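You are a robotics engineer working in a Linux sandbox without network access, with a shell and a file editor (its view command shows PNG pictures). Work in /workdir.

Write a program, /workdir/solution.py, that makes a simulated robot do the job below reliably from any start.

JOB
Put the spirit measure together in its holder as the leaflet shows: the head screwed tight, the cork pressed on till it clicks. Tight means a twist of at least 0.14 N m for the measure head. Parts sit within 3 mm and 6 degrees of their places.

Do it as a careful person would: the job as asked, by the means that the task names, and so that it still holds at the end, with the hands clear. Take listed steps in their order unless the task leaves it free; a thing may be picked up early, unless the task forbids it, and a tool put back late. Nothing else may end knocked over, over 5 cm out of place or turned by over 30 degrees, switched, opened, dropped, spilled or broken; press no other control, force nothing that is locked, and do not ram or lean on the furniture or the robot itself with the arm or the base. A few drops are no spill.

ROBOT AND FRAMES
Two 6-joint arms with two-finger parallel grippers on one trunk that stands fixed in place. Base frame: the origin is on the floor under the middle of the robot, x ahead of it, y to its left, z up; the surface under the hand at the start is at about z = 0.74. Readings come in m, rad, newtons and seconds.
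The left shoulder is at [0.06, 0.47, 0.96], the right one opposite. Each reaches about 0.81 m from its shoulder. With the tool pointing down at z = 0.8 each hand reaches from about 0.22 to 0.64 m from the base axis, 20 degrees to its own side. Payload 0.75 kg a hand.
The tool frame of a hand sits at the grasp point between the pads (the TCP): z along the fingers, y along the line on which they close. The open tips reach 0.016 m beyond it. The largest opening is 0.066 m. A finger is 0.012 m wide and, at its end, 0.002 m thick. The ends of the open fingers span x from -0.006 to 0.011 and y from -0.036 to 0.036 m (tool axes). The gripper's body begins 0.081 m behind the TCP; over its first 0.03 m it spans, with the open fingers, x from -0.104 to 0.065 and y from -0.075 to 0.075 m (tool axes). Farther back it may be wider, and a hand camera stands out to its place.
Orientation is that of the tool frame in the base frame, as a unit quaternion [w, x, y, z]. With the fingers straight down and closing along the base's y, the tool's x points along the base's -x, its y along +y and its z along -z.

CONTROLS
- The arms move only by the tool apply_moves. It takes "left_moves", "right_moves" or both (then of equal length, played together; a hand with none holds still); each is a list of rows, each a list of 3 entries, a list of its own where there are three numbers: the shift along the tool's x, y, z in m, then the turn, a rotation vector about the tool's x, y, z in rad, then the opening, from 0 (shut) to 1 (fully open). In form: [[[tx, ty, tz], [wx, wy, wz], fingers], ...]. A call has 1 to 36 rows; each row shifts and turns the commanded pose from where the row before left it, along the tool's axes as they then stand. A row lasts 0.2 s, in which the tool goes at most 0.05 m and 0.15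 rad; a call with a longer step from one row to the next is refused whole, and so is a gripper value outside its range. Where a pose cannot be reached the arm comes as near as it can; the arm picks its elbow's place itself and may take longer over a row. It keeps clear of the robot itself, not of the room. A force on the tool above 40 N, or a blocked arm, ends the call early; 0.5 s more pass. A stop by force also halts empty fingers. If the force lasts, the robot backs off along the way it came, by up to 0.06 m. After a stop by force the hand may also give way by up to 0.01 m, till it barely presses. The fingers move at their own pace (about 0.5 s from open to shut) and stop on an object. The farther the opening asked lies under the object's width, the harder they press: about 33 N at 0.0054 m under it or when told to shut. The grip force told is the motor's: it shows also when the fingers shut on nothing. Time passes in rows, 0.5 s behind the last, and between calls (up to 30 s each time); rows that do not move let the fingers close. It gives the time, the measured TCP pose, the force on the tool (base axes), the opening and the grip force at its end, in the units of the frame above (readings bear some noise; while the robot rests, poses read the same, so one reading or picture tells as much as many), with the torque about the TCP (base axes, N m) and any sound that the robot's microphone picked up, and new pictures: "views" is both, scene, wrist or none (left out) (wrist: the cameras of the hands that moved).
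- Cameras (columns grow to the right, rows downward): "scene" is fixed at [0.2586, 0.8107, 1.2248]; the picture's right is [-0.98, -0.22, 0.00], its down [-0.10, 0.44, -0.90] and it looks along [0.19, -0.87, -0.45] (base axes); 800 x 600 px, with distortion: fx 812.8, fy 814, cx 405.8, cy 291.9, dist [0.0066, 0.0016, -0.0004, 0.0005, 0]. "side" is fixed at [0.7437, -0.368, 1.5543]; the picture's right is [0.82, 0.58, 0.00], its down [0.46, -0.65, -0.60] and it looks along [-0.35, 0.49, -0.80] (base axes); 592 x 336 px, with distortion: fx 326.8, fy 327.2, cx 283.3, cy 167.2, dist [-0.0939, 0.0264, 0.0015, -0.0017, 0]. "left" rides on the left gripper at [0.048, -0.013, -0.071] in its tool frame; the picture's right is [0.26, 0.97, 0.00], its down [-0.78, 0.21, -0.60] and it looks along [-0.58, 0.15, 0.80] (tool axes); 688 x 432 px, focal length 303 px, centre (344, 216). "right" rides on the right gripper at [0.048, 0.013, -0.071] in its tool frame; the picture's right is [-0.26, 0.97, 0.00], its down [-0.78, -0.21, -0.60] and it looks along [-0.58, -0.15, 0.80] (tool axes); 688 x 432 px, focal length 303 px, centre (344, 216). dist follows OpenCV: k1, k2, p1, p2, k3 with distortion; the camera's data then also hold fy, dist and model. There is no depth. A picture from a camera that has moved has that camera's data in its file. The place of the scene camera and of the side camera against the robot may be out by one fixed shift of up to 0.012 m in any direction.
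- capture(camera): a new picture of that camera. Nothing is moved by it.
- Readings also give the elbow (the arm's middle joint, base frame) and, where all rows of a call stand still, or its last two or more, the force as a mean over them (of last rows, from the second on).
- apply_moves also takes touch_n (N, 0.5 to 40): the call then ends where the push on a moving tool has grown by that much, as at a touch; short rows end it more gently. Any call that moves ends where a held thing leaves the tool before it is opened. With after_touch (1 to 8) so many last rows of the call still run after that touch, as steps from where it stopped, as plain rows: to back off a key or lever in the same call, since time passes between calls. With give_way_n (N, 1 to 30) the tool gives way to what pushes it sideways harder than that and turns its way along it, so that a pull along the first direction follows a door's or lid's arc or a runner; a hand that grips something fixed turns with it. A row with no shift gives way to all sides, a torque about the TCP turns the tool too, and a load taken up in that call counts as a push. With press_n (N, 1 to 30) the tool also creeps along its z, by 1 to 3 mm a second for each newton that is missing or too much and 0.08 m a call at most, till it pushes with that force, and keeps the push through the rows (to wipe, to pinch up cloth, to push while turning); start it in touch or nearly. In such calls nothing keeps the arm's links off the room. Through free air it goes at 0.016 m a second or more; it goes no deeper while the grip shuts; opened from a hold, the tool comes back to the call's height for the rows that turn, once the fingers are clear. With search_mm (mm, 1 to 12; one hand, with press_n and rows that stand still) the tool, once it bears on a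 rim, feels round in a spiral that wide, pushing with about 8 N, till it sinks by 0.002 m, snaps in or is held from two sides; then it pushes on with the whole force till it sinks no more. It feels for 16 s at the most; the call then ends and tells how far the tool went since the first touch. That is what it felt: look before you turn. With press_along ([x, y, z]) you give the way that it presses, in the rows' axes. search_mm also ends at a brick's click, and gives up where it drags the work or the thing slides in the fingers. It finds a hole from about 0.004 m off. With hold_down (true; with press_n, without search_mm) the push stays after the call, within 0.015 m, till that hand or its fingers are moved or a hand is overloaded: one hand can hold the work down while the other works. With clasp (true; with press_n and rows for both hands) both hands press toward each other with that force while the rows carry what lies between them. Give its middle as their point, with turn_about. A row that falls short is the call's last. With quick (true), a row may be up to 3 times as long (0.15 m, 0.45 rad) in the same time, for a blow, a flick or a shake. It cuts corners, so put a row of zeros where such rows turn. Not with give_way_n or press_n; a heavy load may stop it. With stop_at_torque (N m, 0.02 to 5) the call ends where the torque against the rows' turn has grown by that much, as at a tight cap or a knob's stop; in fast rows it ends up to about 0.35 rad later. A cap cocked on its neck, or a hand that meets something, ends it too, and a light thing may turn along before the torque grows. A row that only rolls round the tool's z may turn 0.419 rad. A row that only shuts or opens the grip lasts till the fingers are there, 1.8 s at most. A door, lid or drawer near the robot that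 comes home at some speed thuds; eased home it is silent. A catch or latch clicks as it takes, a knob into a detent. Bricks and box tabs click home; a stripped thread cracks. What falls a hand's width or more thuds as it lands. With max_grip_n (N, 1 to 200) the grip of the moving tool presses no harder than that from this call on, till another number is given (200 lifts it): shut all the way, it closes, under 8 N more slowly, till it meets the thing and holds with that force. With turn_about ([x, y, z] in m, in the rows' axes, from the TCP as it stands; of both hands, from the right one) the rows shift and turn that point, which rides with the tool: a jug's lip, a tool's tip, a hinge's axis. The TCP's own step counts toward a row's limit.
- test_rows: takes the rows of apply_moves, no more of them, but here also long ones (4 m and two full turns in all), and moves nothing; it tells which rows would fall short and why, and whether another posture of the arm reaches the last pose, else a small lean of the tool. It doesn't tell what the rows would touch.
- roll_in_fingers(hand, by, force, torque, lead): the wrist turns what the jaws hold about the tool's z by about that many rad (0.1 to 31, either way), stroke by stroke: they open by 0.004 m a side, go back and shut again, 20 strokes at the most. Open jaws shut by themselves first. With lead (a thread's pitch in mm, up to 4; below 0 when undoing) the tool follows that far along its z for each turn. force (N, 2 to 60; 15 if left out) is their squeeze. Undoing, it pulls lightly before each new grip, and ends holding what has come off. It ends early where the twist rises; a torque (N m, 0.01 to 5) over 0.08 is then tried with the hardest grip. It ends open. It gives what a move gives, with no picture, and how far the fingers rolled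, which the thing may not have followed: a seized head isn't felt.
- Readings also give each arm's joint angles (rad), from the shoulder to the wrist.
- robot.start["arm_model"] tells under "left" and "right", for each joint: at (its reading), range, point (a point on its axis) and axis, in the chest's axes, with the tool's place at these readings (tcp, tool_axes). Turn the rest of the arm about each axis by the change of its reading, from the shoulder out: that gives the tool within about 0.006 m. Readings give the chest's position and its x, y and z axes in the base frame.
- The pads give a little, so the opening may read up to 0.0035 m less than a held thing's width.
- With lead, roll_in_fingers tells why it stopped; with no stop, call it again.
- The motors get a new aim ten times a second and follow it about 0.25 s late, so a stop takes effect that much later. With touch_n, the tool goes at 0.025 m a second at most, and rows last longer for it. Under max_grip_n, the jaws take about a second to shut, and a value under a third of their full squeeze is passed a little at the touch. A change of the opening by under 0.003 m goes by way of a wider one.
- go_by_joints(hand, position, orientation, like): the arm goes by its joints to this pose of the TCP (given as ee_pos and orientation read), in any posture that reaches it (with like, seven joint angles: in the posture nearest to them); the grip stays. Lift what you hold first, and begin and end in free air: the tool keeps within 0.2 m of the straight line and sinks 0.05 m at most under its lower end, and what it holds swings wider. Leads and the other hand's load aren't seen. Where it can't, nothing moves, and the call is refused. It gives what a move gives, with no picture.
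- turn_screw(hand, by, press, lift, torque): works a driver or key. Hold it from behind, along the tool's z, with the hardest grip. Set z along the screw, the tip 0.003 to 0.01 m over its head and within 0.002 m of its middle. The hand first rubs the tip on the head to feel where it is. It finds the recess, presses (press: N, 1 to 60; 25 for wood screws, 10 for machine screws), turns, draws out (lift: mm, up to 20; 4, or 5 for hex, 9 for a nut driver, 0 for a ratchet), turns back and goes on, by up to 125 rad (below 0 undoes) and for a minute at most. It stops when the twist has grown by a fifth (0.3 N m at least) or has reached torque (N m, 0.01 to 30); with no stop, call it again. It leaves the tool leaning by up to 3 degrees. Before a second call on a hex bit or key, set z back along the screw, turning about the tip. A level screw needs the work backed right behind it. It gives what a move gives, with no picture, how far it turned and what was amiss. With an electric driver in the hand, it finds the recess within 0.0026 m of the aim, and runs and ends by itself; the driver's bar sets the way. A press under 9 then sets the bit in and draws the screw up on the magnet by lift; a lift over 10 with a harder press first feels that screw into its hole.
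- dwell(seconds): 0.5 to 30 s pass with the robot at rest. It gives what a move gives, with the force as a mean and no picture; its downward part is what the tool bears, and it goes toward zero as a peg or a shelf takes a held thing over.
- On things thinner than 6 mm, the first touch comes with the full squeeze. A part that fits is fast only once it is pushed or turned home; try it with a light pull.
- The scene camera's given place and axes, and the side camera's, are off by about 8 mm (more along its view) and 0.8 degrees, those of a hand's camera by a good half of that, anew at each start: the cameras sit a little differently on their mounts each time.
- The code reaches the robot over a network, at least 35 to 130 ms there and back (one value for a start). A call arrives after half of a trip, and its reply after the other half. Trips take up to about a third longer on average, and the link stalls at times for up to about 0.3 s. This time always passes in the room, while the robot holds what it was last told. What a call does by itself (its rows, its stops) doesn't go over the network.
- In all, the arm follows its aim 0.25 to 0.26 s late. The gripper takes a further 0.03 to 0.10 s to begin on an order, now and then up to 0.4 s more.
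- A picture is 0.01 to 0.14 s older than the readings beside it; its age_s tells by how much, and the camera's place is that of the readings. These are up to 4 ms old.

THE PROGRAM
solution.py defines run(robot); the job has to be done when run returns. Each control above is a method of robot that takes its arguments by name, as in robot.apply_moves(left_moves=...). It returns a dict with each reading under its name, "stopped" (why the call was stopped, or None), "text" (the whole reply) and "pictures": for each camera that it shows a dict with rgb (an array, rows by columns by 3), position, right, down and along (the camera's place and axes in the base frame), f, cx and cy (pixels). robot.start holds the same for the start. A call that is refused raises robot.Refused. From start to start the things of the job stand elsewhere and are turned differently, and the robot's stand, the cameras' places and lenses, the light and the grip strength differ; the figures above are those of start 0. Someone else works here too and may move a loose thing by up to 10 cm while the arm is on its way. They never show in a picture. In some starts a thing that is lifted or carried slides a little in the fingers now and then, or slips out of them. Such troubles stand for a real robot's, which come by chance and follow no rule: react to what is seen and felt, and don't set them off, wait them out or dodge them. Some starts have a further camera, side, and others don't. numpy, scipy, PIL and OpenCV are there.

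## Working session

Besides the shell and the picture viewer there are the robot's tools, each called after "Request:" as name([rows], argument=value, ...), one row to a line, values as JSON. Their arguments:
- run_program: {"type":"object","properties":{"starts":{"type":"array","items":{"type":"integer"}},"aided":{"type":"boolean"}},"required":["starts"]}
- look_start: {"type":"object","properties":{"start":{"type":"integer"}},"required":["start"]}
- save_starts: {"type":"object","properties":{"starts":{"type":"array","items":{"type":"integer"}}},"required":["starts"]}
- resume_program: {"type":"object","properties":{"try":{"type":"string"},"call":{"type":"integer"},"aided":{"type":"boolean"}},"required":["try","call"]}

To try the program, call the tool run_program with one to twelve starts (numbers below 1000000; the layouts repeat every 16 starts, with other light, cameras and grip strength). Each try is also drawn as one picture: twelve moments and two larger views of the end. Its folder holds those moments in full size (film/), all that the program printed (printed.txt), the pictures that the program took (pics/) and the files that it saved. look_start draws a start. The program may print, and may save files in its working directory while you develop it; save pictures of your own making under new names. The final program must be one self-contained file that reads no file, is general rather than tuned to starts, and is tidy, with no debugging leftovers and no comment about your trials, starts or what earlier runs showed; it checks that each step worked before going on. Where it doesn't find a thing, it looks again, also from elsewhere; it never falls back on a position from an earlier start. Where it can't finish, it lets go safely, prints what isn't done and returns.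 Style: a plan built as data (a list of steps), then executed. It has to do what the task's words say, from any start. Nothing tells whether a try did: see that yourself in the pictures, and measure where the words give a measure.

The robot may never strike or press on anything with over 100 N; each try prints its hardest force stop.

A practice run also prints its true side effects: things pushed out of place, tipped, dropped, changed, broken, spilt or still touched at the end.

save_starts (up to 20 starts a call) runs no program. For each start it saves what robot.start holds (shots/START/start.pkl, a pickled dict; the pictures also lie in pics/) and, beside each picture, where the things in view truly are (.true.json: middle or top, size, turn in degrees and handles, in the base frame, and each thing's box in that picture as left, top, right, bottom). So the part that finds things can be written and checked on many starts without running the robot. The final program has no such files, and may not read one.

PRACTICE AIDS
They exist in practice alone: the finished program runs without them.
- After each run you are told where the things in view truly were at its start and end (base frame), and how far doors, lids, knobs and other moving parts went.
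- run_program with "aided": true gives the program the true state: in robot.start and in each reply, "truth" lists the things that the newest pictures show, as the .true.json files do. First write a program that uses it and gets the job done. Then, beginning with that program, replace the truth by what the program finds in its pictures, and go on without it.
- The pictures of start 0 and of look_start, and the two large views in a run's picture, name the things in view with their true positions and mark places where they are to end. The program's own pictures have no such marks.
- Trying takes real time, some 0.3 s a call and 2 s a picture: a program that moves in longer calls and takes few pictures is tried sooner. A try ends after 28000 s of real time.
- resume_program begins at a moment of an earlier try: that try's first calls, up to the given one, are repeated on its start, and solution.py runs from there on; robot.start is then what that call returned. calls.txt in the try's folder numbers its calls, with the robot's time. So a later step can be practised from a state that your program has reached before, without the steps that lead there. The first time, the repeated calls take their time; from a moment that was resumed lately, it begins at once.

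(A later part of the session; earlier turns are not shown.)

```bash
cd /workdir; cat src/75_survey.py src/80_plan.py src/95_job.py; cat dev/rec.py dev/mock.py dev/dv.py dev/tail1.py
```

```text
# ---------------------------------------------------------------- looking round

SEARCH_ORDER = ("leaflet", "board", "seal", "cork", "head", "plunger", "chamber", "body", "spring")
TILES = lattice(np.arange(0.3, 0.75, 0.1), np.arange(-0.45, 0.5, 0.1))
LEAFLET_TILES = lattice([0.62, 0.72], span(0.3, 0.1))
FOUND = 0.3


def view_quality(picture, camera, spots):
    """How well a camera at some pose, as hampered as in the picture, would show some spots."""
    seen = apply(inverse(camera), spots)
    shown = picture.shows(seen) & picture.shows(seen + 0.025 * camera[2, :3])
    return shown * np.clip((0.6 - np.linalg.norm(seen, axis=1)) / 0.25, 0, 1)


def look_around(cell, tiles, pictures, most):
    """Take up to so many more pictures with each hand, until all the tiles have been seen well."""
    spots = (tiles[:, None] + lattice([-0.025, 0.025], [-0.025, 0.025])).reshape(-1, 2)
    spots = np.c_[spots, np.full(len(spots), TABLE)]
    coverage = sum((view_quality(picture, picture.pose, spots) for picture in pictures), np.zeros(len(spots)))
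    for arm in sorted(cell.arms, key=lambda arm: norm(arm.tool[:2, 3] - tiles.mean(0))):
        own = (spots[:, 1] * np.sign(arm.shoulder[1]) > -0.05) | (len(tiles) < len(TILES))
        for _ in range(most):
            wanted = own * np.clip(2.5 - coverage, 0, None) ** 2
            if wanted.mean() < 0.15:
                break
            cell.park(arm.partner)
            targets = spots[cell.random.choice(len(spots), 12, p=wanted / wanted.sum())]
            options = [q for target in targets for q in cell.viewpoints(arm, target, (0.22, 0.38), 25, (-0.3, 0.7))]
            q = max(options, default=None,
                    key=lambda q: wanted @ view_quality(arm.view, arm.camera_at(q), spots) / (6 + np.abs(q - arm.q).max()))
            if q is not None:
                cell.travel(arm, q, OPENING)
                pictures = pictures + [cell.picture(arm.side)]
                coverage += view_quality(pictures[-1], pictures[-1].pose, spots)
    return pictures


def survey(cell):
    """Calibrate the arms and find everything on the table."""
    calibration = Calibration(cell)
    calibration.run()
    for arm in cell.arms:
        arm.view = calibration.views_of(arm)[-1]
    pictures = look_around(cell, TILES, [], 5)
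    for name in SEARCH_ORDER:
        tiles = LEAFLET_TILES if name == "leaflet" else TILES
        score, frame = search(name, upright_rests(name), tiles, pictures, cell.places)
        log("search", name, score)  #D
        if score > FOUND:
            cell.places[name] = frame
    for name in cell.places:
        if name != "leaflet":
            calibration.add_landmark(name, pictures)
    calibration.solve()
    cell.surveyed = True
    for name in RADIUS:
        if name not in cell.places:
            find_again(cell, name, None)


def rests(name):
    """The ways in which a part can rest on the table, by kind."""
    lying = {"body": (0.009, 0.3), "spring": (0.0057, 0), "plunger": (0.0058, 0), "chamber": (0.021, 0), "cork": (0.0125, 0)}
    kinds = [upright_rests(name)]
    if name in lying:
        height, lean = lying[name]
        flat = pose(about_y(np.pi / 2 - lean), UP * height) @ pose(None, -UP * HEIGHT[name] / 2 * (lean == 0))
        kinds.append([pose(about_z(turn)) @ flat for turn in np.arange(18) * np.pi / 9])
    return kinds


def find_again(cell, name, near):
    """Look for a part that isn't where it was thought to be: round that place first, then all over the table."""
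    cell.places.pop(name, None)
    around = [] if near is None else [near[:2] + lattice(span(0.1, 0.1), span(0.1, 0.1))]
    for tiles in around + [TILES, TILES]:
        cell.surveyed = False
        try:
            pictures = look_around(cell, tiles, [], 3 if len(tiles) < len(TILES) else 5)
        finally:
            cell.surveyed = True
        results = [search(name, kind, tiles, pictures, cell.places) for kind in rests(name)]
        score, frame = max(results, key=lambda pair: pair[0])
        log("find again", name, [r[0] for r in results], None if frame is None else frame[:3, 2:].T)  #D
        if score > FOUND:
            cell.places[name] = frame
            return
    raise Trouble(f"the {name} is not to be seen")
# ---------------------------------------------------------------- choosing grips

@dataclass(frozen=True)
class Part:
    """How a part is held and put in; in millimetres and newtons, and heights are those of its lower end."""
    name: str
    grip: float      # how far up the part the fingers take it
    depth: float     # how far beyond the TCP they touch it
    width: float     # what the jaws then read
    squeeze: float
    base: str        # what it goes on
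    seat: float      # where it ends, above that base
    release: float   # above the seat: where it is let go,
    mouth: float     # where the fit gets close,
    clear: float     # and where it is clear of everything


PAD = 3.0
TILTS = np.arange(0.1, 1.25, 0.125)
HEADINGS = np.arange(36) * np.pi / 18
HOVER = 0.010
BACK_OFF = 0.07


@dataclass
class Choice:
    """An arm, its tool's pose in the part's frame, and the part's turn about its axis where it is put."""
    cost: float
    arm: Arm
    grasp: np.ndarray
    turn: float


def pad_point(part):
    return np.array([PAD, 0, part.depth]) * MM


def grasp_of(part, heading, tilt):
    turn = pointing(heading, tilt)
    return pose(turn, UP * part.grip * MM - turn @ pad_point(part))


def jaws_for(part):
    return min(OPENING, (part.width + 22) * MM)


def backed(tool, by):
    return shifted(tool, -by * tool[:3, 2])


def strain(cell, arm, part, tool, rise, ignore):
    """The cost of working at a tool pose that is left upward and backward; the finger ends may near what is ignored."""
    poses = [tool, shifted(tool, UP * rise), backed(tool, BACK_OFF)]
    slack = min(leeway(arm.joints_for(one)) for one in poses)
    if slack < 0.02:
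        return np.inf
    cloud = hand_cloud(arm.side, round(jaws_for(part) / MM))
    ends = cloud[:, 2] > -0.012
    room = cell.distance(apply(tool, cloud[ends]), ignore) + 0.004
    room = min(room, apply(tool, cloud[ends])[:, 2].min() - TABLE + 0.008)
    for one in (tool, shifted(tool, UP * 0.03), backed(tool, 0.035), backed(tool, BACK_OFF)):
        room = min(room, cell.distance(apply(one, cloud[~ends]), [part.name]))
    if room < 0.006:
        return np.inf
    askew = wrap(bearing(-tool[:3, 0] + tool[:3, 2]) - bearing(tool[:3, 3] - arm.shoulder))
    return np.exp(-slack / 0.1) + 2 * np.exp(-room / 0.008) + 0.05 * askew ** 2


def choose(cell, part, seat, heights, arms=None):
    """The best way to take a part from where it is to a seat, or None; heights are of release and of clearance."""
    place, best = cell.places[part.name], None
    under = [part.name, "table"] + ["board"] * (part.name == "seal")
    release, rise = shifted(seat, UP * heights[0]), heights[1] - heights[0] + HOVER + 0.005
    keyed = part.name == "body" and heights[1] > 0
    for arm, tilt in [(arm, tilt) for arm in arms or cell.arms for tilt in TILTS]:
        headings = HEADINGS if place[2, 2] > 0.9 else [bearing(place[2, :3]) + np.pi]
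        grasps = [grasp_of(part, heading, tilt) for heading in headings]
        taking = np.array([strain(cell, arm, part, place @ grasp, 0.04, under) for grasp in grasps])
        if taking.min() < np.inf:
            putting = np.array([strain(cell, arm, part, release @ grasp_of(part, heading, tilt), rise,
                                       cell.built + [part.name, "table"]) for heading in HEADINGS])
            turns = wrap(HEADINGS - np.array(headings)[:, None])
            costs = taking[:, None] + putting + 0.5 * (tilt - 0.3) ** 2
            if keyed:
                costs[np.abs(wrap(turns, np.pi)) > 0.09] = np.inf
                turns = np.round(turns / np.pi) * np.pi
            i, j = np.unravel_index(costs.argmin(), costs.shape)
            if costs[i, j] < (best.cost if best else np.inf):
                best = Choice(costs[i, j], arm, grasps[i], turns[i, j])
    return best


def seat_of(cell, part):
    return cell.places[part.base] @ pose(None, UP * part.seat * MM)


def choose_fitting(cell, part):
    return choose(cell, part, seat_of(cell, part), (part.release * MM, part.clear * MM))
# ---------------------------------------------------------------- the job

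BODY = Part("body", 78, 4, 17.1, 200, "holder", 8, 0, 12, 14)
SPRING = Part("spring", 16.5, 11, 10.5, 8, "body", 46, 42, 48, 48)
PLUNGER = Part("plunger", 38, 9, 10.6, 200, "body", 55, 15, 39, 39)
SEAL = Part("seal", 2.5, 12.5, 41, 4, "body", 46, 15.5, 48, 55)
CHAMBER = Part("chamber", 26, 6, 40.3, 10, "body", 51, 0, 5, 50)
HEAD = Part("head", 16, 6, 49.8, 12, "body", 81, 5, 13, 20)
CORK = Part("cork", 13, 10, 22.5, 200, "head", 27, 0, 24, 24)
PARTS = {part.name: part for part in (BODY, SPRING, PLUNGER, SEAL, CHAMBER, HEAD, CORK)}
"""dev only: record every call of a try, replay it offline"""
import pickle, copy, os, time, numpy as np, cv2
def check(kw):
    for k in ('left_moves','right_moves'):
        if k in kw:
            A=np.array([np.r_[r[0],r[1],r[2]] for r in kw[k]],float)
            if not (np.isfinite(A).all() and 1<=len(A)<=36 and np.linalg.norm(A[:,:3],axis=1).max()<=.05 and np.linalg.norm(A[:,3:6],axis=1).max()<=.15 and A[:,6].min()>=0 and A[:,6].max()<=1): raise SystemExit(f'bad rows {A}')
class Recorder:
    def __init__(s, robot):
        s.robot=robot; s.Refused=robot.Refused; s.f=open('rec.pkl','wb'); s.n=0; s.start=robot.start; s.put('start',{},robot.start)
    def put(s,name,kw,r):
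        if isinstance(r,dict):
            r=dict(r)
            if 'pictures' in r: r['pictures']={k:dict(p,rgb=cv2.imencode('.png',p['rgb'],[cv2.IMWRITE_PNG_COMPRESSION,1])[1]) for k,p in r['pictures'].items()}
        pickle.dump((name,kw,r),s.f); s.f.flush()
    def note(s,tag,**kw): s.put('note',kw,tag)
    def __getattr__(s,name):
        def call(**kw):
            s.n+=1; check(kw)
            if s.n>3000: raise SystemExit('too many calls')
            try: r=getattr(s.robot,name)(**kw)
            except s.Refused as e: s.put(name,kw,'REFUSED '+str(e)); raise
            s.put(name,kw,r); return r
        return call
def unpack(r):
    if isinstance(r,dict) and 'pictures' in r:
        r=dict(r); r['pictures']={k:dict(p,rgb=cv2.imdecode(p['rgb'],1)) for k,p in r['pictures'].items()}
    return r
def load(run):
    import glob
    d=run if os.path.isdir(str(run)) else sorted(glob.glob(f'/workdir/runs/{int(run):03d}_*'))[0]
    out=[]
    with open(d+'/rec.pkl','rb') as f:
        while True:
            try: out.append(pickle.load(f))
            except (EOFError,pickle.UnpicklingError): return out
class End(BaseException): pass
class Replay:
    class Refused(Exception): pass
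    def __init__(s,run,stop=None):
        s.log=[e for e in load(run) if e[0]!='note']; s.start=unpack(s.log[0][2]); s.n=0; s.stop=stop or len(s.log)
    def note(s,*a,**k): pass
    def __getattr__(s,name):
        def call(**kw):
            s.n+=1
            if s.n>=min(s.stop,len(s.log)): raise End('end of record')
            n,k,r=s.log[s.n]
            if n!=name or k.keys()!=kw.keys() or k.get('camera')!=kw.get('camera'): raise End(f'diverged at {s.n}: {n} {list(k)} / {name} {list(kw)}')
            if isinstance(r,str): raise s.Refused(r)
            return unpack(r)
        return call
"""dev only: kinematic stand-in for the robot"""
import pickle, numpy as np, lib
from lib import *
class Mock:
    class Refused(Exception): pass
    def __init__(s,start=0):
        s.start=pickle.load(open(f'/workdir/shots/{start}/start.pkl','rb')); s.t=0; s.A={k:Arm(s,k) for k in SIDES}; s.q={k:s.A[k].q.copy() for k in SIDES}; s.aim={k:s.A[k].aim.copy() for k in SIDES}; s.w={k:.066 for k in SIDES}; s.rows=0; s.calls=0
    def reply(s,pics=()):
        r=dict(s.start,stopped=None,text='',time=round(s.t,1),pictures={k:s.start['pictures'][k] for k in pics}); s.calls+=1
        for k in SIDES:
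            r[k+'_ee_pos']=np.round(forward(s.q[k])[:3,3]+s.A[k].shoulder,4); r[k+'_joint angles']=np.round(np.insert(s.q[k]*([-1,1,1,-1,1,-1] if k=='left' else 1),2,0),3); r[k+'_grip_width']=s.w[k]
        return r
    def apply_moves(s,**kw):
        for k in SIDES:
            for t,w,g in kw.get(k+'_moves',()):
                s.aim[k]=s.aim[k]@twist(np.r_[t,w]); c=backward(s.aim[k]); s.t+=.2; s.rows+=1
                if c[2]<.25 or c[4]<.1 or c[1]>1.22: print('MOCK limit',k,c)
                c=c-DROOP*.8; s.q[k]=np.clip(s.q[k],c-BACKLASH*1.25,c+BACKLASH*1.25); s.w[k]=g*.066
        s.t+=.6; return s.reply()
    def capture(s,camera): return s.reply([camera])
"""dev drawing helpers"""
from lib import *
from mont import mont
import pickle,json,glob,time
np.set_printoptions(precision=4,suppress=True,linewidth=200)
def show(pic,sights,size=320,pad=20,gamma=.7,text=None,whole=False):
    U=[s.trace(2.5).pixels for s in sights]; A=np.vstack(U+[np.zeros((0,2))]); h,w=pic.cover.shape
    if not len(A) or whole: A=np.array([[0,0],[w,h]])
    lo=np.maximum(A.min(0)-pad,0).astype(int); hi=np.minimum(A.max(0)+pad,[w,h]).astype(int); zoom=size/max(hi-lo)
    im=cv2.resize((255*(pic.image[lo[1]:hi[1],lo[0]:hi[0]]/255)**gamma).astype(np.uint8),None,fx=zoom,fy=zoom,interpolation=cv2.INTER_CUBIC)
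    for k,u in enumerate(U):
        for p in (u-lo+.5)*zoom-.5: cv2.circle(im,(int(p[0]*16),int(p[1]*16)),12,[(0,255,0),(255,0,255),(255,255,0),(0,255,255)][k%4],-1,cv2.LINE_AA,4)
    if text: cv2.putText(im,text,(22,12),0,.42,(255,255,255))
    return im
def shot(s): return pickle.load(open(f'/workdir/shots/{s}/start.pkl','rb'))
def truth(s):
    d={}
    for f in glob.glob(f'/workdir/shots/{s%16}/pics/*.true.json'):
        for t in json.load(open(f))['things']: d[t['name'].split()[-1]]=t
    return d
import rec
class Still:
    class Refused(Exception): pass
    def __init__(s,start): s.start=start
def rundir(s,runs=(11,12)):
    return [d for r in runs for d in glob.glob(f'/workdir/runs/{r:03d}_start{s}')][0]
def survey(s):
    L=rec.load(rundir(s)); c=Cell(Still(rec.unpack(L[0][2]))); x=[k['x'] for n,k,r in L if n=='note'][0]
    for i,a in enumerate(c.arms): a.errors=x[18*i:18*i+18]
    c.places['holder']=standing(*x[36:]); P=[]
    for n,k,r in L:
        if n=='apply_moves':
            for a in c.arms: a.read(r)
        if n=='capture': P.append(c.picture(k['camera'],rec.unpack(r)['pictures'][k['camera']]))
    return c,P
HEIGHT=dict(body=.094,spring=.022,plunger=.046,seal=.005,chamber=.036,head=.051,cork=.024,board=.023)
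def true_places(s):
    T={}
    for k,t in truth(s).items():
        if k in HEIGHT: T[k]=standing(*t['centre'][:2],np.radians(t['yaw']-90*(k=='body')),round(t['centre'][2]-HEIGHT[k]/2-.74,3)*(t['centre'][2]-HEIGHT[k]/2>.743))
    if s==9: T['board']=standing(.353,-.21,np.radians(-58))
    T['seal'][2,3]=.758
    return T
import sys,time; sys.path.insert(0,'/workdir/dev')
import rec
np.set_printoptions(precision=4,suppress=True,linewidth=200)
def run(robot):
    t0=time.time(); print('wall',t0)
    robot=rec.Recorder(robot); cell=Cell(robot)
    try:
        pics=calibrate(cell)
        print('scores',[round(p.score,2) for p in pics],[round(a.finger_score,2) for a in cell.arms])
        C=cell.calibration
        x=np.r_[cell.arms[0].errors,cell.arms[1].errors,cell.places['holder'][:2,3],bearing(cell.places['holder'][:3,0])]
        print(x[:36].reshape(-1,6),x[36:]); print('chi',np.linalg.norm(C.residuals(x)[48:].reshape(-1,6),axis=1).round(1))
        robot.note('cal',x=x)
        print('wall',time.time()-t0,'sim',cell.arms[0].reply['time'])
        for arm in cell.arms:
            s=np.sign(arm.shoulder[1]); cell.park(arm.partner)
            for tx,ty in ((.6,.12),(.38,.14),(.4,.34),(.58,.34)):
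                q=min(cell.viewpoints(arm,np.array([tx,s*ty,TABLE]),(.28,.34),200,(0,.5)),key=lambda q:np.abs(q-arm.q).max())
                cell.travel(arm,q); cell.picture(arm.side)
        for arm in cell.arms: cell.park(arm)
        cell.picture('scene')
    except Trouble as e: print('TROUBLE',e)
    print('wall',time.time()-t0,time.time(),'sim',cell.arms[0].reply['time'],'cpu',time.process_time())
```

View /workdir/start0/pics/000_scene.png

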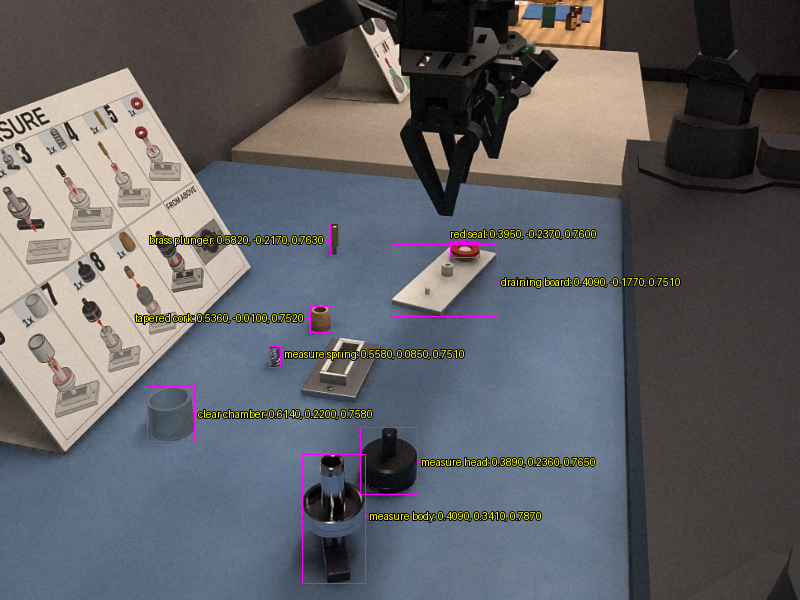

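```bash
cd /workdir; cat dev/exp1.py | head -80; echo ------; cat dev/hold2.py; echo -----; cat dev/t3.py; echo ----; cat dev/t8.py; ls runs; cat dev/mont.py dev/snaps.py
```

```text
import sys,pickle; sys.path.insert(0,'/workdir/dev')
import rec
np.set_printoptions(precision=4,suppress=True,linewidth=200)
CAL=pickle.load(open('/workdir/dev/cal0.pkl','rb')); POS=pickle.load(open('/workdir/dev/pos0.pkl','rb')); MOUNT=pickle.load(open('/workdir/dev/mount0.pkl','rb'))
HOLD=pose(about_z(CAL['H'][2]),[CAL['H'][0],CAL['H'][1],.74])
class X:
    def __init__(s,robot):
        s.robot=rec.Recorder(robot); s.L,s.R=[Arm(s.robot,k) for k in SIDES]
        for a in (s.L,s.R):
            y=CAL[a.side]; a.errors=np.r_[y[:6],y[18:24],np.zeros(6)]; a.mount=CAL['Mt'][a.side]@twist(y[6:12])
    def say(s,a,tag):
        r=a.reply; odd=[l for l in r['text'].split('\n') if not l.startswith(('left_','right_','chest','time','stops so','hardest','left joints','right joints'))]
        print(s.robot.n,tag,a.side,'t',r['time'],a.tool[:3,3],'w',a.width,r[a.side+'_grip_force'],'F',r[a.side+'_contact_force'],r[a.side+'_moment'],'lead',np.round((a.aim-a.reading)[:3,3]*1e3,1),r['stopped'],odd,flush=True)
    def go(s,a,T,**kw):
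        q=a.joints_for(T)
        if leeway(q)<-0.1: print('LEEWAY',q)
        d,an=apart(T,a.tool); n=int(max(d/.03,an/.11,abs(q-a.q).max()/.11))+1
        if not a.follow([a.q+(q-a.q)*k/n for k in range(1,n+1)],**kw): s.say(a,'STOP')
    def up(s,a,z=0.93): a.slide(np.r_[a.tool[:2,3],z],step=.015)
    def snap(s,tag,cams=('left','right')):
        for c in cams:
            r=s.robot.capture(camera=c)
            if c in SIDES:
                a=s.L if c=='left' else s.R
                s.robot.note(tag,cam=c,pose=a.tool@a.camera_in_tool(),tools={b.side:b.tool for b in (s.L,s.R)},widths={b.side:b.width for b in (s.L,s.R)})
    def watch(s,a,target,heading,tilt,dist,lift=.12):
        R=pointing(heading,tilt); C=a.camera_in_tool(); ray=C[:3,:3]@unit(np.array([0,-lift*2,1]))
        s.go(a,pose(R,target-R@(C[:3,3]+ray*dist)),jaws=OPENING)
    def home(s,a): sg=1 if a.side=='left' else -1; s.go(a,pose(pointing(-sg*.3,.2),[.33,sg*.36,1.0]))
    def pick(s,a,name,P,z,heading,tilt,deep,force=200,jaws=OPENING):
        R=pointing(heading,tilt); pt=np.array([3e-3,0,deep]); c=P[:3,3]+UP*z; T=pose(R,c-R@pt)
        s.go(a,shifted(T,UP*(0.93-T[2,3])),jaws=jaws); s.go(a,shifted(T,UP*.045)); a.settle(c+UP*.03,pt); a.slide(c,pt); ok=a.settle(c,pt); s.say(a,f'at {name} {ok}')
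        s.snap('pre '+name,[a.side]); a.grip(0,force); s.say(a,'gripped'); s.snap('grip '+name,[a.side])
        return inverse(a.tool)@P
    def over(s,a,held,goal,heading,tilt):
        R=pointing(heading,tilt); T=pose(R,goal-R@held[:3,3]); s.go(a,shifted(T,UP*max(.03,0.93-T[2,3]))); s.go(a,shifted(T,UP*.012)); ok=a.settle(goal,held[:3,3]); s.say(a,f'over {ok}')
    def down(s,a,held,goal,steps,tag):
        for dz in steps:
            a.slide(goal+UP*dz*MM,held[:3,3],step=.002,free=False); s.say(a,f'{tag} {dz} miss {np.round((apply(a.tool,held[:3,3])-goal)*1e3,1)}')
def run(robot):
    x=X(robot); L,R=x.L,x.R; H=HOLD[:3,3]; B=H+UP*.008
    x.go(L,pose(pointing(-.3,0),[.36,.1,.95])); tgt=np.array([.36,.1,1.0])
    for h,t,d in ((.4,1.1,.25),(1.1,.7,.25),(1.9,1.15,.25)): x.watch(R,tgt,h,t,d); x.snap('gripper',['right'])
    x.snap('gripper',['scene','side'])
    x.home(R); x.watch(R,H+UP*.04,.95,.6,.19)
    P=POS['body']; yaw=bearing(P[:3,0]); turn=wrap(bearing(HOLD[:3,1])-yaw,np.pi); print('turn',turn)
    held=x.pick(L,'body',P,.078,-.35,.45,.004); x.up(L); x.snap('held body',['left'])
    x.over(L,held,B+UP*.017,-.35+turn,.45); x.snap('over body'); x.down(L,held,B,(10,5,0,-2),'body'); x.snap('in body'); L.grip(OPENING); x.snap('free body'); x.up(L)
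    x.watch(R,H+UP*.10,.95,.6,.17)
    held=x.pick(L,'spring',POS['spring'],.016,-.75,.5,.010); x.up(L); x.snap('held spring',['left'])
    x.over(L,held,B+UP*.098,-.75,.5); x.snap('over spring'); x.down(L,held,B+UP*.094,(0,-3,-6),'spring'); x.snap('in spring'); L.grip(.03); x.say(L,'open'); L.grip(OPENING); x.snap('free spring'); x.up(L)
    x.watch(L,H+UP*.10,-.75,.05,.10); x.snap('top spring',['left']); x.watch(L,H+UP*.11,-.75,.6,.17); x.up(R)
    held=x.pick(R,'plunger',POS['plunger'],.038,.5,.6,.008); x.up(R); x.snap('held plunger',['right'])
    x.over(R,held,B+UP*.098,.92,.6); x.snap('over plunger'); x.down(R,held,B+UP*.094,(-5,-12,-18,-24),'plunger'); x.snap('in plunger'); R.grip(.03); x.say(R,'open'); R.grip(OPENING); x.snap('free plunger'); x.up(R)
    held=x.pick(R,'seal',POS['seal'],.0025,1.25,.58,.011,force=4); x.up(R); x.snap('held seal',['right'])
    x.over(R,held,B+UP*.100,.92,.58); x.snap('over seal'); x.down(R,held,B+UP*.094,(-3,-10,-20,-30),'seal'); x.snap('in seal'); R.grip(.056); x.say(R,'open'); R.grip(OPENING); x.snap('free seal'); x.up(R)
    x.watch(R,H+UP*.09,.95,.6,.19)
    held=x.pick(L,'chamber',POS['chamber'],.026,-.45,.5,.006,force=10); x.up(L,.95); x.snap('held chamber',['left'])
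    x.over(L,held,B+UP*.100,-.75,.5); x.snap('over chamber'); x.down(L,held,B,(80,62),'chamber'); x.snap('over chamber2'); x.down(L,held,B,(56,52,48),'chamber'); x.snap('in chamber'); L.grip(OPENING); x.snap('free chamber'); x.up(L)
    held=x.pick(L,'head',POS['head'],.016,-.6,.3,.006,force=12); x.up(L,.95); x.snap('held head',['left'])
    x.over(L,held,B+UP*.105,-.75,.3); x.snap('over head'); x.down(L,held,B,(95,90,86,82,78),'head'); x.snap('in head'); L.grip(OPENING); x.snap('free head'); x.up(L)
    x.snap('end',['left','right','scene'])
------
from vote import *
from hold1 import holder
from mont import mont
res=pickle.load(open('hold1.pkl','rb')); poses,X,cnt=pickle.load(open('ba1.pkl','rb')); pics=[]
for (side,r,m,M,q),P in zip(res,poses):
    P=P.copy(); P[:3,3]=(P[:3,3]-[0.48,0.08,0.75])*(1+X0[6]); P=tw(X0[:6])@P; P[:3,3]+=[0.48,0.08,0.75]
    pic=Pic(r['pictures'][side]); pic.free=1-m.astype(np.float32); pic.pose=P; pics.append(pic)
sh=holder(); H=T(None,[0.487,0.085,0.74])
x,C,q=fit(np.zeros(6),[.02]*3+[.1]*3,lambda x:[(p,sh,inv(p.pose)@H@tw(x),()) for p in pics[::2]],[20,20,12,12,8,8,6,4,4,3,2,2]); H=H@tw(x); print(x,np.mean(q))
zs=np.arange(-4,25,0.2); out=[]
for us,L,ax in ((np.arange(-34,34,0.2),25,0),(np.r_[np.arange(26,60,0.2)],7,1),(np.r_[np.arange(-60,-26,0.2)],7,1)):
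    U,Z,S=np.meshgrid(us,zs,np.linspace(-L,L,7)); P=np.stack([U,S,Z] if ax==0 else [S,U,Z],-1)*1e-3; D=np.eye(3)[1-ax]
    out.append(show(sum(strength(p,inv(p.pose)@H,P,D).mean(2) for p in pics),us,zs))
mont([out[0],np.hstack([out[2],out[1]])],'../pics/a.png',1)
pickle.dump(([p.pose for p in pics],H),open('hold2.pkl','wb'))
-----
from dv import *
import mock,sys,os
sys.path.insert(0,'/workdir'); import solution as S
os.chdir('/tmp')
for s in map(int,sys.argv[1:]):
    m=mock.Mock(s); H={}
    def see(picture,guess,reach):
        H.setdefault(0,guess); picture.score=1
        return inverse(picture.arm.tool_at(picture.q,np.zeros(18))@picture.arm.mount)@H[0],np.diag(S.VIEW_NOISE**2)*2
    S.see_holder=see
    cap=m.capture
    def capture(camera):
        r=cap(camera)
        if camera in SIDES:
            T=shifted(forward(m.q[camera]),m.A[camera].shoulder)@m.A[camera].mount
            r['pictures']={camera:dict(r['pictures'][camera],position=T[:3,3],right=T[:3,0],down=T[:3,1],along=T[:3,2])}
            print(camera,m.q[camera].round(2),T[:3,3].round(2))
        return r
    m.capture=capture
    S.run(m); print(m.calls,m.rows)
----
from dv import *
import sys
for s in map(int,sys.argv[1:]):
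    c=Cell(Still(shot(s))); D=pickle.load(open(f'/tmp/surv{s}.pkl','rb')); c.places=dict(D['places']); c.surveyed=True; t0=time.time(); out=[]
    if s==9: c.places['spring']=shifted(true_places(9)['spring'],[.005,.003,0])
    for a,e in zip(c.arms,D['errors']): a.errors=e
    for n,p in PARTS.items():
        ch=choose_fitting(c,p)
        if ch: 
            tl=np.arccos(-ch.grasp[2,2]); out.append(f'{n[:3]} {ch.arm.side[0]} {ch.cost:.2f} t{tl:.2f}')
        else: out.append(f'{n[:3]} NONE')
        c.places[n]=seat_of(c,p); c.built.append(n)
    print(s,' | '.join(out),'%.0fs'%(time.time()-t0),flush=True)
002_start14
003_start0
004_start0
005_start0
006_start0
007_start0
008_start0
009_start0
010_start0
011_start1
011_start14
011_start3
011_start9
012_start0
012_start10
012_start11
012_start12
012_start13
012_start15
012_start2
012_start4
012_start5
012_start6
012_start7
012_start8
import sys
from PIL import Image, ImageDraw
def mont(files, out, cols=2, scale=1.0, crop=None):
    ims=[Image.open(f).convert('RGB') if isinstance(f,str) else Image.fromarray(f) for f in files]
    if crop: ims=[im.crop(crop) for im in ims]
    ims=[im.resize((int(im.width*scale),int(im.height*scale)),Image.LANCZOS) for im in ims]
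    w=max(i.width for i in ims); h=max(i.height for i in ims)
    W=Image.new('RGB',(w*cols,h*((len(ims)+cols-1)//cols)))
    for k,(im,f) in enumerate(zip(ims,files)):
        W.paste(im,((k%cols)*w,(k//cols)*h))
        ImageDraw.Draw(W).text(((k%cols)*w+3,(k//cols)*h+3),f.split('/')[-1] if isinstance(f,str) else str(k),fill=(255,255,0))
    W.save(out)
if __name__=='__main__':
    import argparse
    a=argparse.ArgumentParser(); a.add_argument('f',nargs='+'); a.add_argument('-o',default='/workdir/pics/a.png'); a.add_argument('-c',type=int,default=2); a.add_argument('-s',type=float,default=1); a.add_argument('-r',default=None)
    a=a.parse_args(); mont(a.f,a.o,a.c,a.s,tuple(map(int,a.r.split(','))) if a.r else None)
import rec,sys,cv2,numpy as np
from mont import mont
def snaps(run):
    L=rec.load(run); out=[]
    for i,(n,k,r) in enumerate(L):
        if n=='capture':
            nx=L[i+1] if i+1<len(L) and L[i+1][0]=='note' else ('',{},'')
            out.append((nx[2],k['camera'],rec.unpack(r),nx[1]))
    return out
if __name__=='__main__':
    ims=[]
    for tag,c,r,k in snaps(sys.argv[1]):
        if any(w in tag for w in sys.argv[2].split(',')):
            im=(255*(r['pictures'][c]['rgb']/255)**.65).astype(np.uint8); cv2.putText(im,f'{tag} {c}',(20,15),0,.5,(255,255,0)); ims.append(im)
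    mont(ims,'/workdir/pics/a.png',int(sys.argv[3]),float(sys.argv[4]))
```

```bash
cd /workdir; cut -c1-260 runs/010_start0/printed.txt | head -90; cd dev; python snaps.py 10 over 3 0.75
```

```text
turn -0.4080709471283779
30 at body False left t 45.4 [0.4134 0.3381 0.8216] w 0.0661 0.0 F [-4.2, 1.4, 1.3] [-0.01, -0.06, -0.01] lead [ 2.5  2.  -2.9] None []
32 gripped left t 47.1 [0.4146 0.3385 0.822 ] w 0.0171 32.4 F [-4.4, 2.6, 0.5] [-0.08, -0.15, 0.04] lead [ 1.3  1.6 -3.3] None []
45 over False left t 62.7 [0.4828 0.0764 0.8471] w 0.0171 32.6 F [-6.0, 5.8, 0.5] [0.1, 0.05, -0.01] lead [ 2.2 -0.5 -0.9] None []
48 body 10 miss [ 1.1 -0.2 10.7] left t 64.8 [0.4833 0.0779 0.8414] w 0.0171 33.0 F [2.0, -1.3, 2.4] [0.15, 0.14, 0.0] lead [-1.2  2.2 -5.7] None []
49 body 5 miss [ 1.3 -0.4  6.4] left t 66.2 [0.4837 0.0775 0.8371] w 0.0171 32.7 F [2.2, -1.7, 1.3] [0.12, 0.16, -0.02] lead [-1.9  0.4 -3.1] None []
50 body 0 miss [0.6 0.1 1.4] left t 67.8 [0.4828 0.0781 0.8321] w 0.0171 33.3 F [1.7, -1.3, 2.0] [0.14, 0.14, 0.01] lead [-2.1  0.7 -6.4] None []
51 body -2 miss [ 1.6 -0.7 -1.1] left t 69.0 [0.4842 0.077  0.8296] w 0.0171 33.2 F [-6.0, 5.1, 1.2] [-0.14, -0.12, 0.01] lead [-0.1 -1.1 -1.8] None []
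76 at spring False left t 102.3 [0.5648 0.0809 0.7841] w 0.0655 0.0 F [17.3, -8.8, 24.5] [-0.07, 2.16, 0.29] lead [-27.2   9.7 -50.8] None []
78 gripped left t 104.1 [0.5524 0.066  0.7843] w 0.0 25.9 F [11.0, -16.1, 23.7] [0.83, 1.84, 0.65] lead [-14.9  24.5 -50.7] None []
91 over False left t 119.5 [0.4744 0.0584 0.891 ] w 0.0 26.1 F [9.3, -5.0, 18.9] [-0.19, 2.16, 0.27] lead [-12.2   3.4 -29.2] None []
94 spring 0 miss [-1.4 -2.5  3.2] left t 121.2 [0.4756 0.0572 0.8902] w 0.0 25.7 F [0.0, 4.7, 15.0] [-0.77, 1.88, 0.1] lead [ -8.9   1.7 -26.7] None []
95 spring -3 miss [-0.2 -3.7  2.6] left t 122.8 [0.4765 0.0564 0.8897] w 0.0 25.8 F [8.4, -4.7, 19.9] [-0.17, 2.54, 0.15] lead [-11.9   5.  -31. ] None []
96 spring -6 miss [-0.5 -4.4  1.4] left t 124.7 [0.4762 0.0559 0.8886] w 0.0 25.6 F [9.3, -5.6, 22.9] [-0.37, 2.84, 0.08] lead [-12.2   5.9 -35.1] None []
99 open left t 126.5 [0.4756 0.0563 0.8879] w 0.03 0.1 F [7.3, -3.0, 19.8] [-0.52, 2.41, 0.25] lead [-11.6   5.6 -34.4] None []
104 STOP left t 130.5 [0.4768 0.0627 0.9116] w 0.0661 0.0 F [-2.3, 9.6, -1.0] [-0.57, 0.26, 0.0] lead [0. 0. 0.] None ['left hand out of reach, approached as far as the arm can: row 1 (row 1: the arm would meet the other arm; short by 0.01 m and 0.035 rad)']
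123 at plunger False right t 154.4 [ 0.5808 -0.2207  0.7843] w 0.0661 0.1 F [-3.6, -1.3, -1.9] [0.09, -0.15, 0.0] lead [ 5.9 -1.9  9.2] None []
125 gripped right t 156.2 [ 0.5819 -0.2208  0.7858] w 0.0106 32.9 F [-2.8, -0.8, 0.3] [0.04, -0.16, -0.02] lead [ 4.8 -1.7  7.7] None []
138 over False right t 176.5 [0.4869 0.0654 0.8781] w 0.0106 33.0 F [-4.8, -16.9, -0.9] [0.6, 0.03, 0.65] lead [-12.6  11.9   0.1] None []
141 plunger -5 miss [  9.3  -8.9 -11.7] right t 179.2 [0.4885 0.0675 0.8771] w 0.0106 33.1 F [-0.8, -19.4, 7.3] [0.62, 0.95, 1.1] lead [-23.7  17.5 -13.6] None []
142 plunger -12 miss [  9.1  -7.8 -12.6] right t 181.4 [0.4883 0.0682 0.8761] w 0.0106 32.9 F [7.7, -8.1, 7.8] [0.61, 1.03, 1.01] lead [-24.1  15.7 -13.2] None []
143 plunger -18 miss [ 10.8  -5.3 -14.8] right t 183.7 [0.4896 0.07   0.8739] w 0.0106 33.2 F [10.5, -4.5, 12.9] [0.57, 1.08, 1.05] lead [-26.   12.9 -21.8] None []
144 plunger -24 miss [  9.8  -5.1 -22.5] right t 186.1 [0.4888 0.0697 0.8662] w 0.0106 32.7 F [7.4, -6.9, 11.4] [0.61, 1.38, 0.94] lead [-26.   11.9 -25.5] None []
147 open right t 188.5 [0.4922 0.0672 0.8654] w 0.0297 0.1 F [-0.4, -3.2, 0.2] [0.29, 0.12, 0.25] lead [0. 0. 0.] None ["right hand out of reach, approached as far as the arm can: row 1 (row 1: the arm can't take that pose from this posture; short by 0.0 m and
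170 at seal False right t 227.4 [ 0.3863 -0.223   0.77  ] w 0.0655 0.1 F [-0.9, 0.7, -1.0] [-0.14, -0.07, -0.14] lead [ 30.8 -17.6  30.8] None []
172 gripped right t 232.5 [ 0.3888 -0.2227  0.7721] w 0.0207 2.0 F [0.5, 0.7, -0.2] [-0.17, -0.07, -0.07] lead [ 28.3 -18.   28.7] None []
LEEWAY [ 0.9542  1.151   0.2081 -0.056   1.2014  0.0808]
176 STOP right t 238.8 [0.4896 0.0789 0.9103] w 0.0 18.0 F [1.4, -5.9, 3.0] [0.28, 0.43, 0.5] lead [0. 0. 0.] None ['right hand out of reach, approached as far as the arm can: row 20 (row 20: the arm would meet the other arm; short by 0.006 m and 0.052 rad)']
LEEWAY [ 0.9521  1.12    0.4634 -0.0586  0.9773  0.0869]
177 STOP right t 239.6 [0.4896 0.0789 0.9102] w 0.0 18.2 F [1.7, -6.1, 1.9] [0.29, 0.27, 0.5] lead [0. 0. 0.] None ['right hand out of reach, approached as far as the arm can: row 1 (row 1: the arm would meet the other arm; short by 0.012 m and 0.035 rad)']
178 over False right t 240.7 [0.4913 0.0805 0.911 ] w 0.0 18.5 F [-2.0, -10.8, 3.1] [0.57, 0.23, 0.61] lead [0. 0. 0.] None ['right hand out of reach, approached as far as the arm can: row 2 (row 2: the arm would meet the other arm; short by 0.005 m and 0.0 ra
181 seal -3 miss [ 12.  -14.5  58.1] right t 242.3 [0.4916 0.0815 0.9113] w 0.0 18.2 F [0.3, -11.8, 4.9] [0.63, 0.5, 0.81] lead [0. 0. 0.] None ['right hand out of reach, approached as far as the arm can: row 3 (row 3: joint 2 at its end (1 is at the shoulder)
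182 seal -10 miss [ 12.9 -14.5  41.4] right t 244.1 [0.4927 0.0817 0.8944] w 0.0 18.3 F [1.9, -10.0, 0.7] [0.46, 0.15, 0.59] lead [0. 0. 0.] None ['right hand out of reach, approached as far as the arm can: row 5 (row 5: joint 2 at its end (1 is at the shoulde
183 seal -20 miss [ 13.  -14.4  43.5] right t 245.2 [0.4927 0.0817 0.8965] w 0.0 18.1 F [2.8, -8.7, 1.7] [0.5, 0.26, 0.62] lead [0. 0. 0.] None ['right hand out of reach, approached as far as the arm can: row 1 (row 1: joint 2 at its end (1 is at the shoulder)
184 seal -30 miss [ 13.7 -13.   41.7] right t 246.4 [0.4934 0.0831 0.8948] w 0.0 18.3 F [3.7, -9.9, 5.0] [0.64, 0.59, 0.89] lead [0. 0. 0.] None ['right hand out of reach, approached as far as the arm can: row 2 (row 2: joint 2 at its end (1 is at the shoulder
187 open right t 249.5 [0.4961 0.0804 0.8873] w 0.0563 0.0 F [0.4, 0.8, 0.4] [-0.11, 0.1, -0.01] lead [-2.9  2.7  7.4] None []
211 at chamber False left t 278.4 [0.6188 0.2168 0.7722] w 0.0661 0.0 F [3.9, -2.5, 0.1] [0.07, 0.18, 0.02] lead [ 1.6 13.   4.5] None []
213 gripped left t 281.6 [0.6192 0.2167 0.7718] w 0.0403 8.6 F [-0.8, 0.7, 1.3] [0.05, 0.03, 0.01] lead [ 1.2 13.1  4.9] None []
226 over False left t 297.4 [0.4841 0.0765 0.882 ] w 0.0403 8.8 F [-5.2, 5.5, -1.1] [-0.09, -0.05, -0.02] lead [7.1 7.5 5. ] None []
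229 chamber 80 miss [ 0.1  0.1 79.3] left t 300.6 [0.4835 0.0769 0.8615] w 0.0403 8.9 F [2.6, 0.1, 2.5] [0.1, 0.18, 0.02] lead [ 4.3  9.7 -1.8] None []
230 chamber 62 miss [-0.3  0.2 62.5] left t 303.2 [0.4831 0.077  0.8448] w 0.0403 8.6 F [0.9, -1.4, 2.8] [0.14, 0.14, 0.05] lead [ 4.6  9.7 -3. ] None []
233 chamber 56 miss [ 0.1 -0.3 56.2] left t 305.2 [0.4835 0.0765 0.8385] w 0.0403 8.6 F [2.0, -1.1, 2.0] [0.16, 0.16, 0.01] lead [ 5.5 11.6 -2.7] None []
234 chamber 52 miss [ 0.6  0.8 52.2] left t 306.6 [0.484  0.0776 0.8344] w 0.0403 8.9 F [0.5, -0.4, 2.2] [0.1, 0.13, 0.01] lead [ 5.2 10.8 -2.6] None []
235 chamber 48 miss [ 0.3  1.1 47.9] left t 308.1 [0.4838 0.0778 0.8301] w 0.0403 8.3 F [0.2, 0.4, 1.7] [0.14, 0.16, 0.03] lead [ 3.9  8.9 -2.3] None []
258 at head False left t 333.2 [0.3932 0.2331 0.7629] w 0.0661 0.1 F [-2.8, 1.2, 0.7] [0.13, 0.13, 0.0] lead [5.1 5.5 3. ] None []
260 gripped left t 336.1 [0.3957 0.2339 0.7638] w 0.0498 10.2 F [-1.2, 1.4, 0.1] [0.02, -0.02, 0.03] lead [2.7 4.7 2.1] None []
269 over True left t 348.1 [0.4853 0.0774 0.8772] w 0.0498 10.0 F [-6.9, 6.6, -1.3] [-0.13, -0.14, -0.01] lead [5.6 6.4 1.9] None []
272 head 95 miss [ 0.1 -0.2 94.3] left t 350.3 [0.4852 0.0771 0.8668] w 0.0498 9.9 F [0.4, 0.4, 1.0] [0.09, 0.17, 0.03] lead [ 3.7  8.5 -1.4] None []
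273 head 90 miss [ 0.4 -0.9 90.4] left t 351.7 [0.4854 0.0765 0.863 ] w 0.0498 10.3 F [2.1, -1.8, 1.8] [0.13, 0.19, 0.01] lead [ 4.4 10.3 -2.5] None []
274 head 86 miss [ 0.1 -0.6 85.9] left t 353.1 [0.4852 0.0766 0.8584] w 0.0498 9.5 F [2.1, -1.3, 1.5] [0.12, 0.2, 0.02] lead [ 4.6 10.1 -1.9] None []
275 head 82 miss [ 0.7 -1.1 83.7] left t 354.4 [0.4856 0.0763 0.8562] w 0.0498 9.8 F [1.0, -2.0, 3.1] [0.17, 0.15, 0.01] lead [ 4.1 10.5 -3.7] None []
276 head 78 miss [ 2.1 -1.8 83.6] left t 355.8 [0.487  0.0757 0.8562] w 0.0498 9.7 F [1.1, 0.3, 9.0] [0.09, 0.29, -0.03] lead [ 2.9 11.1 -7.5] None []
```

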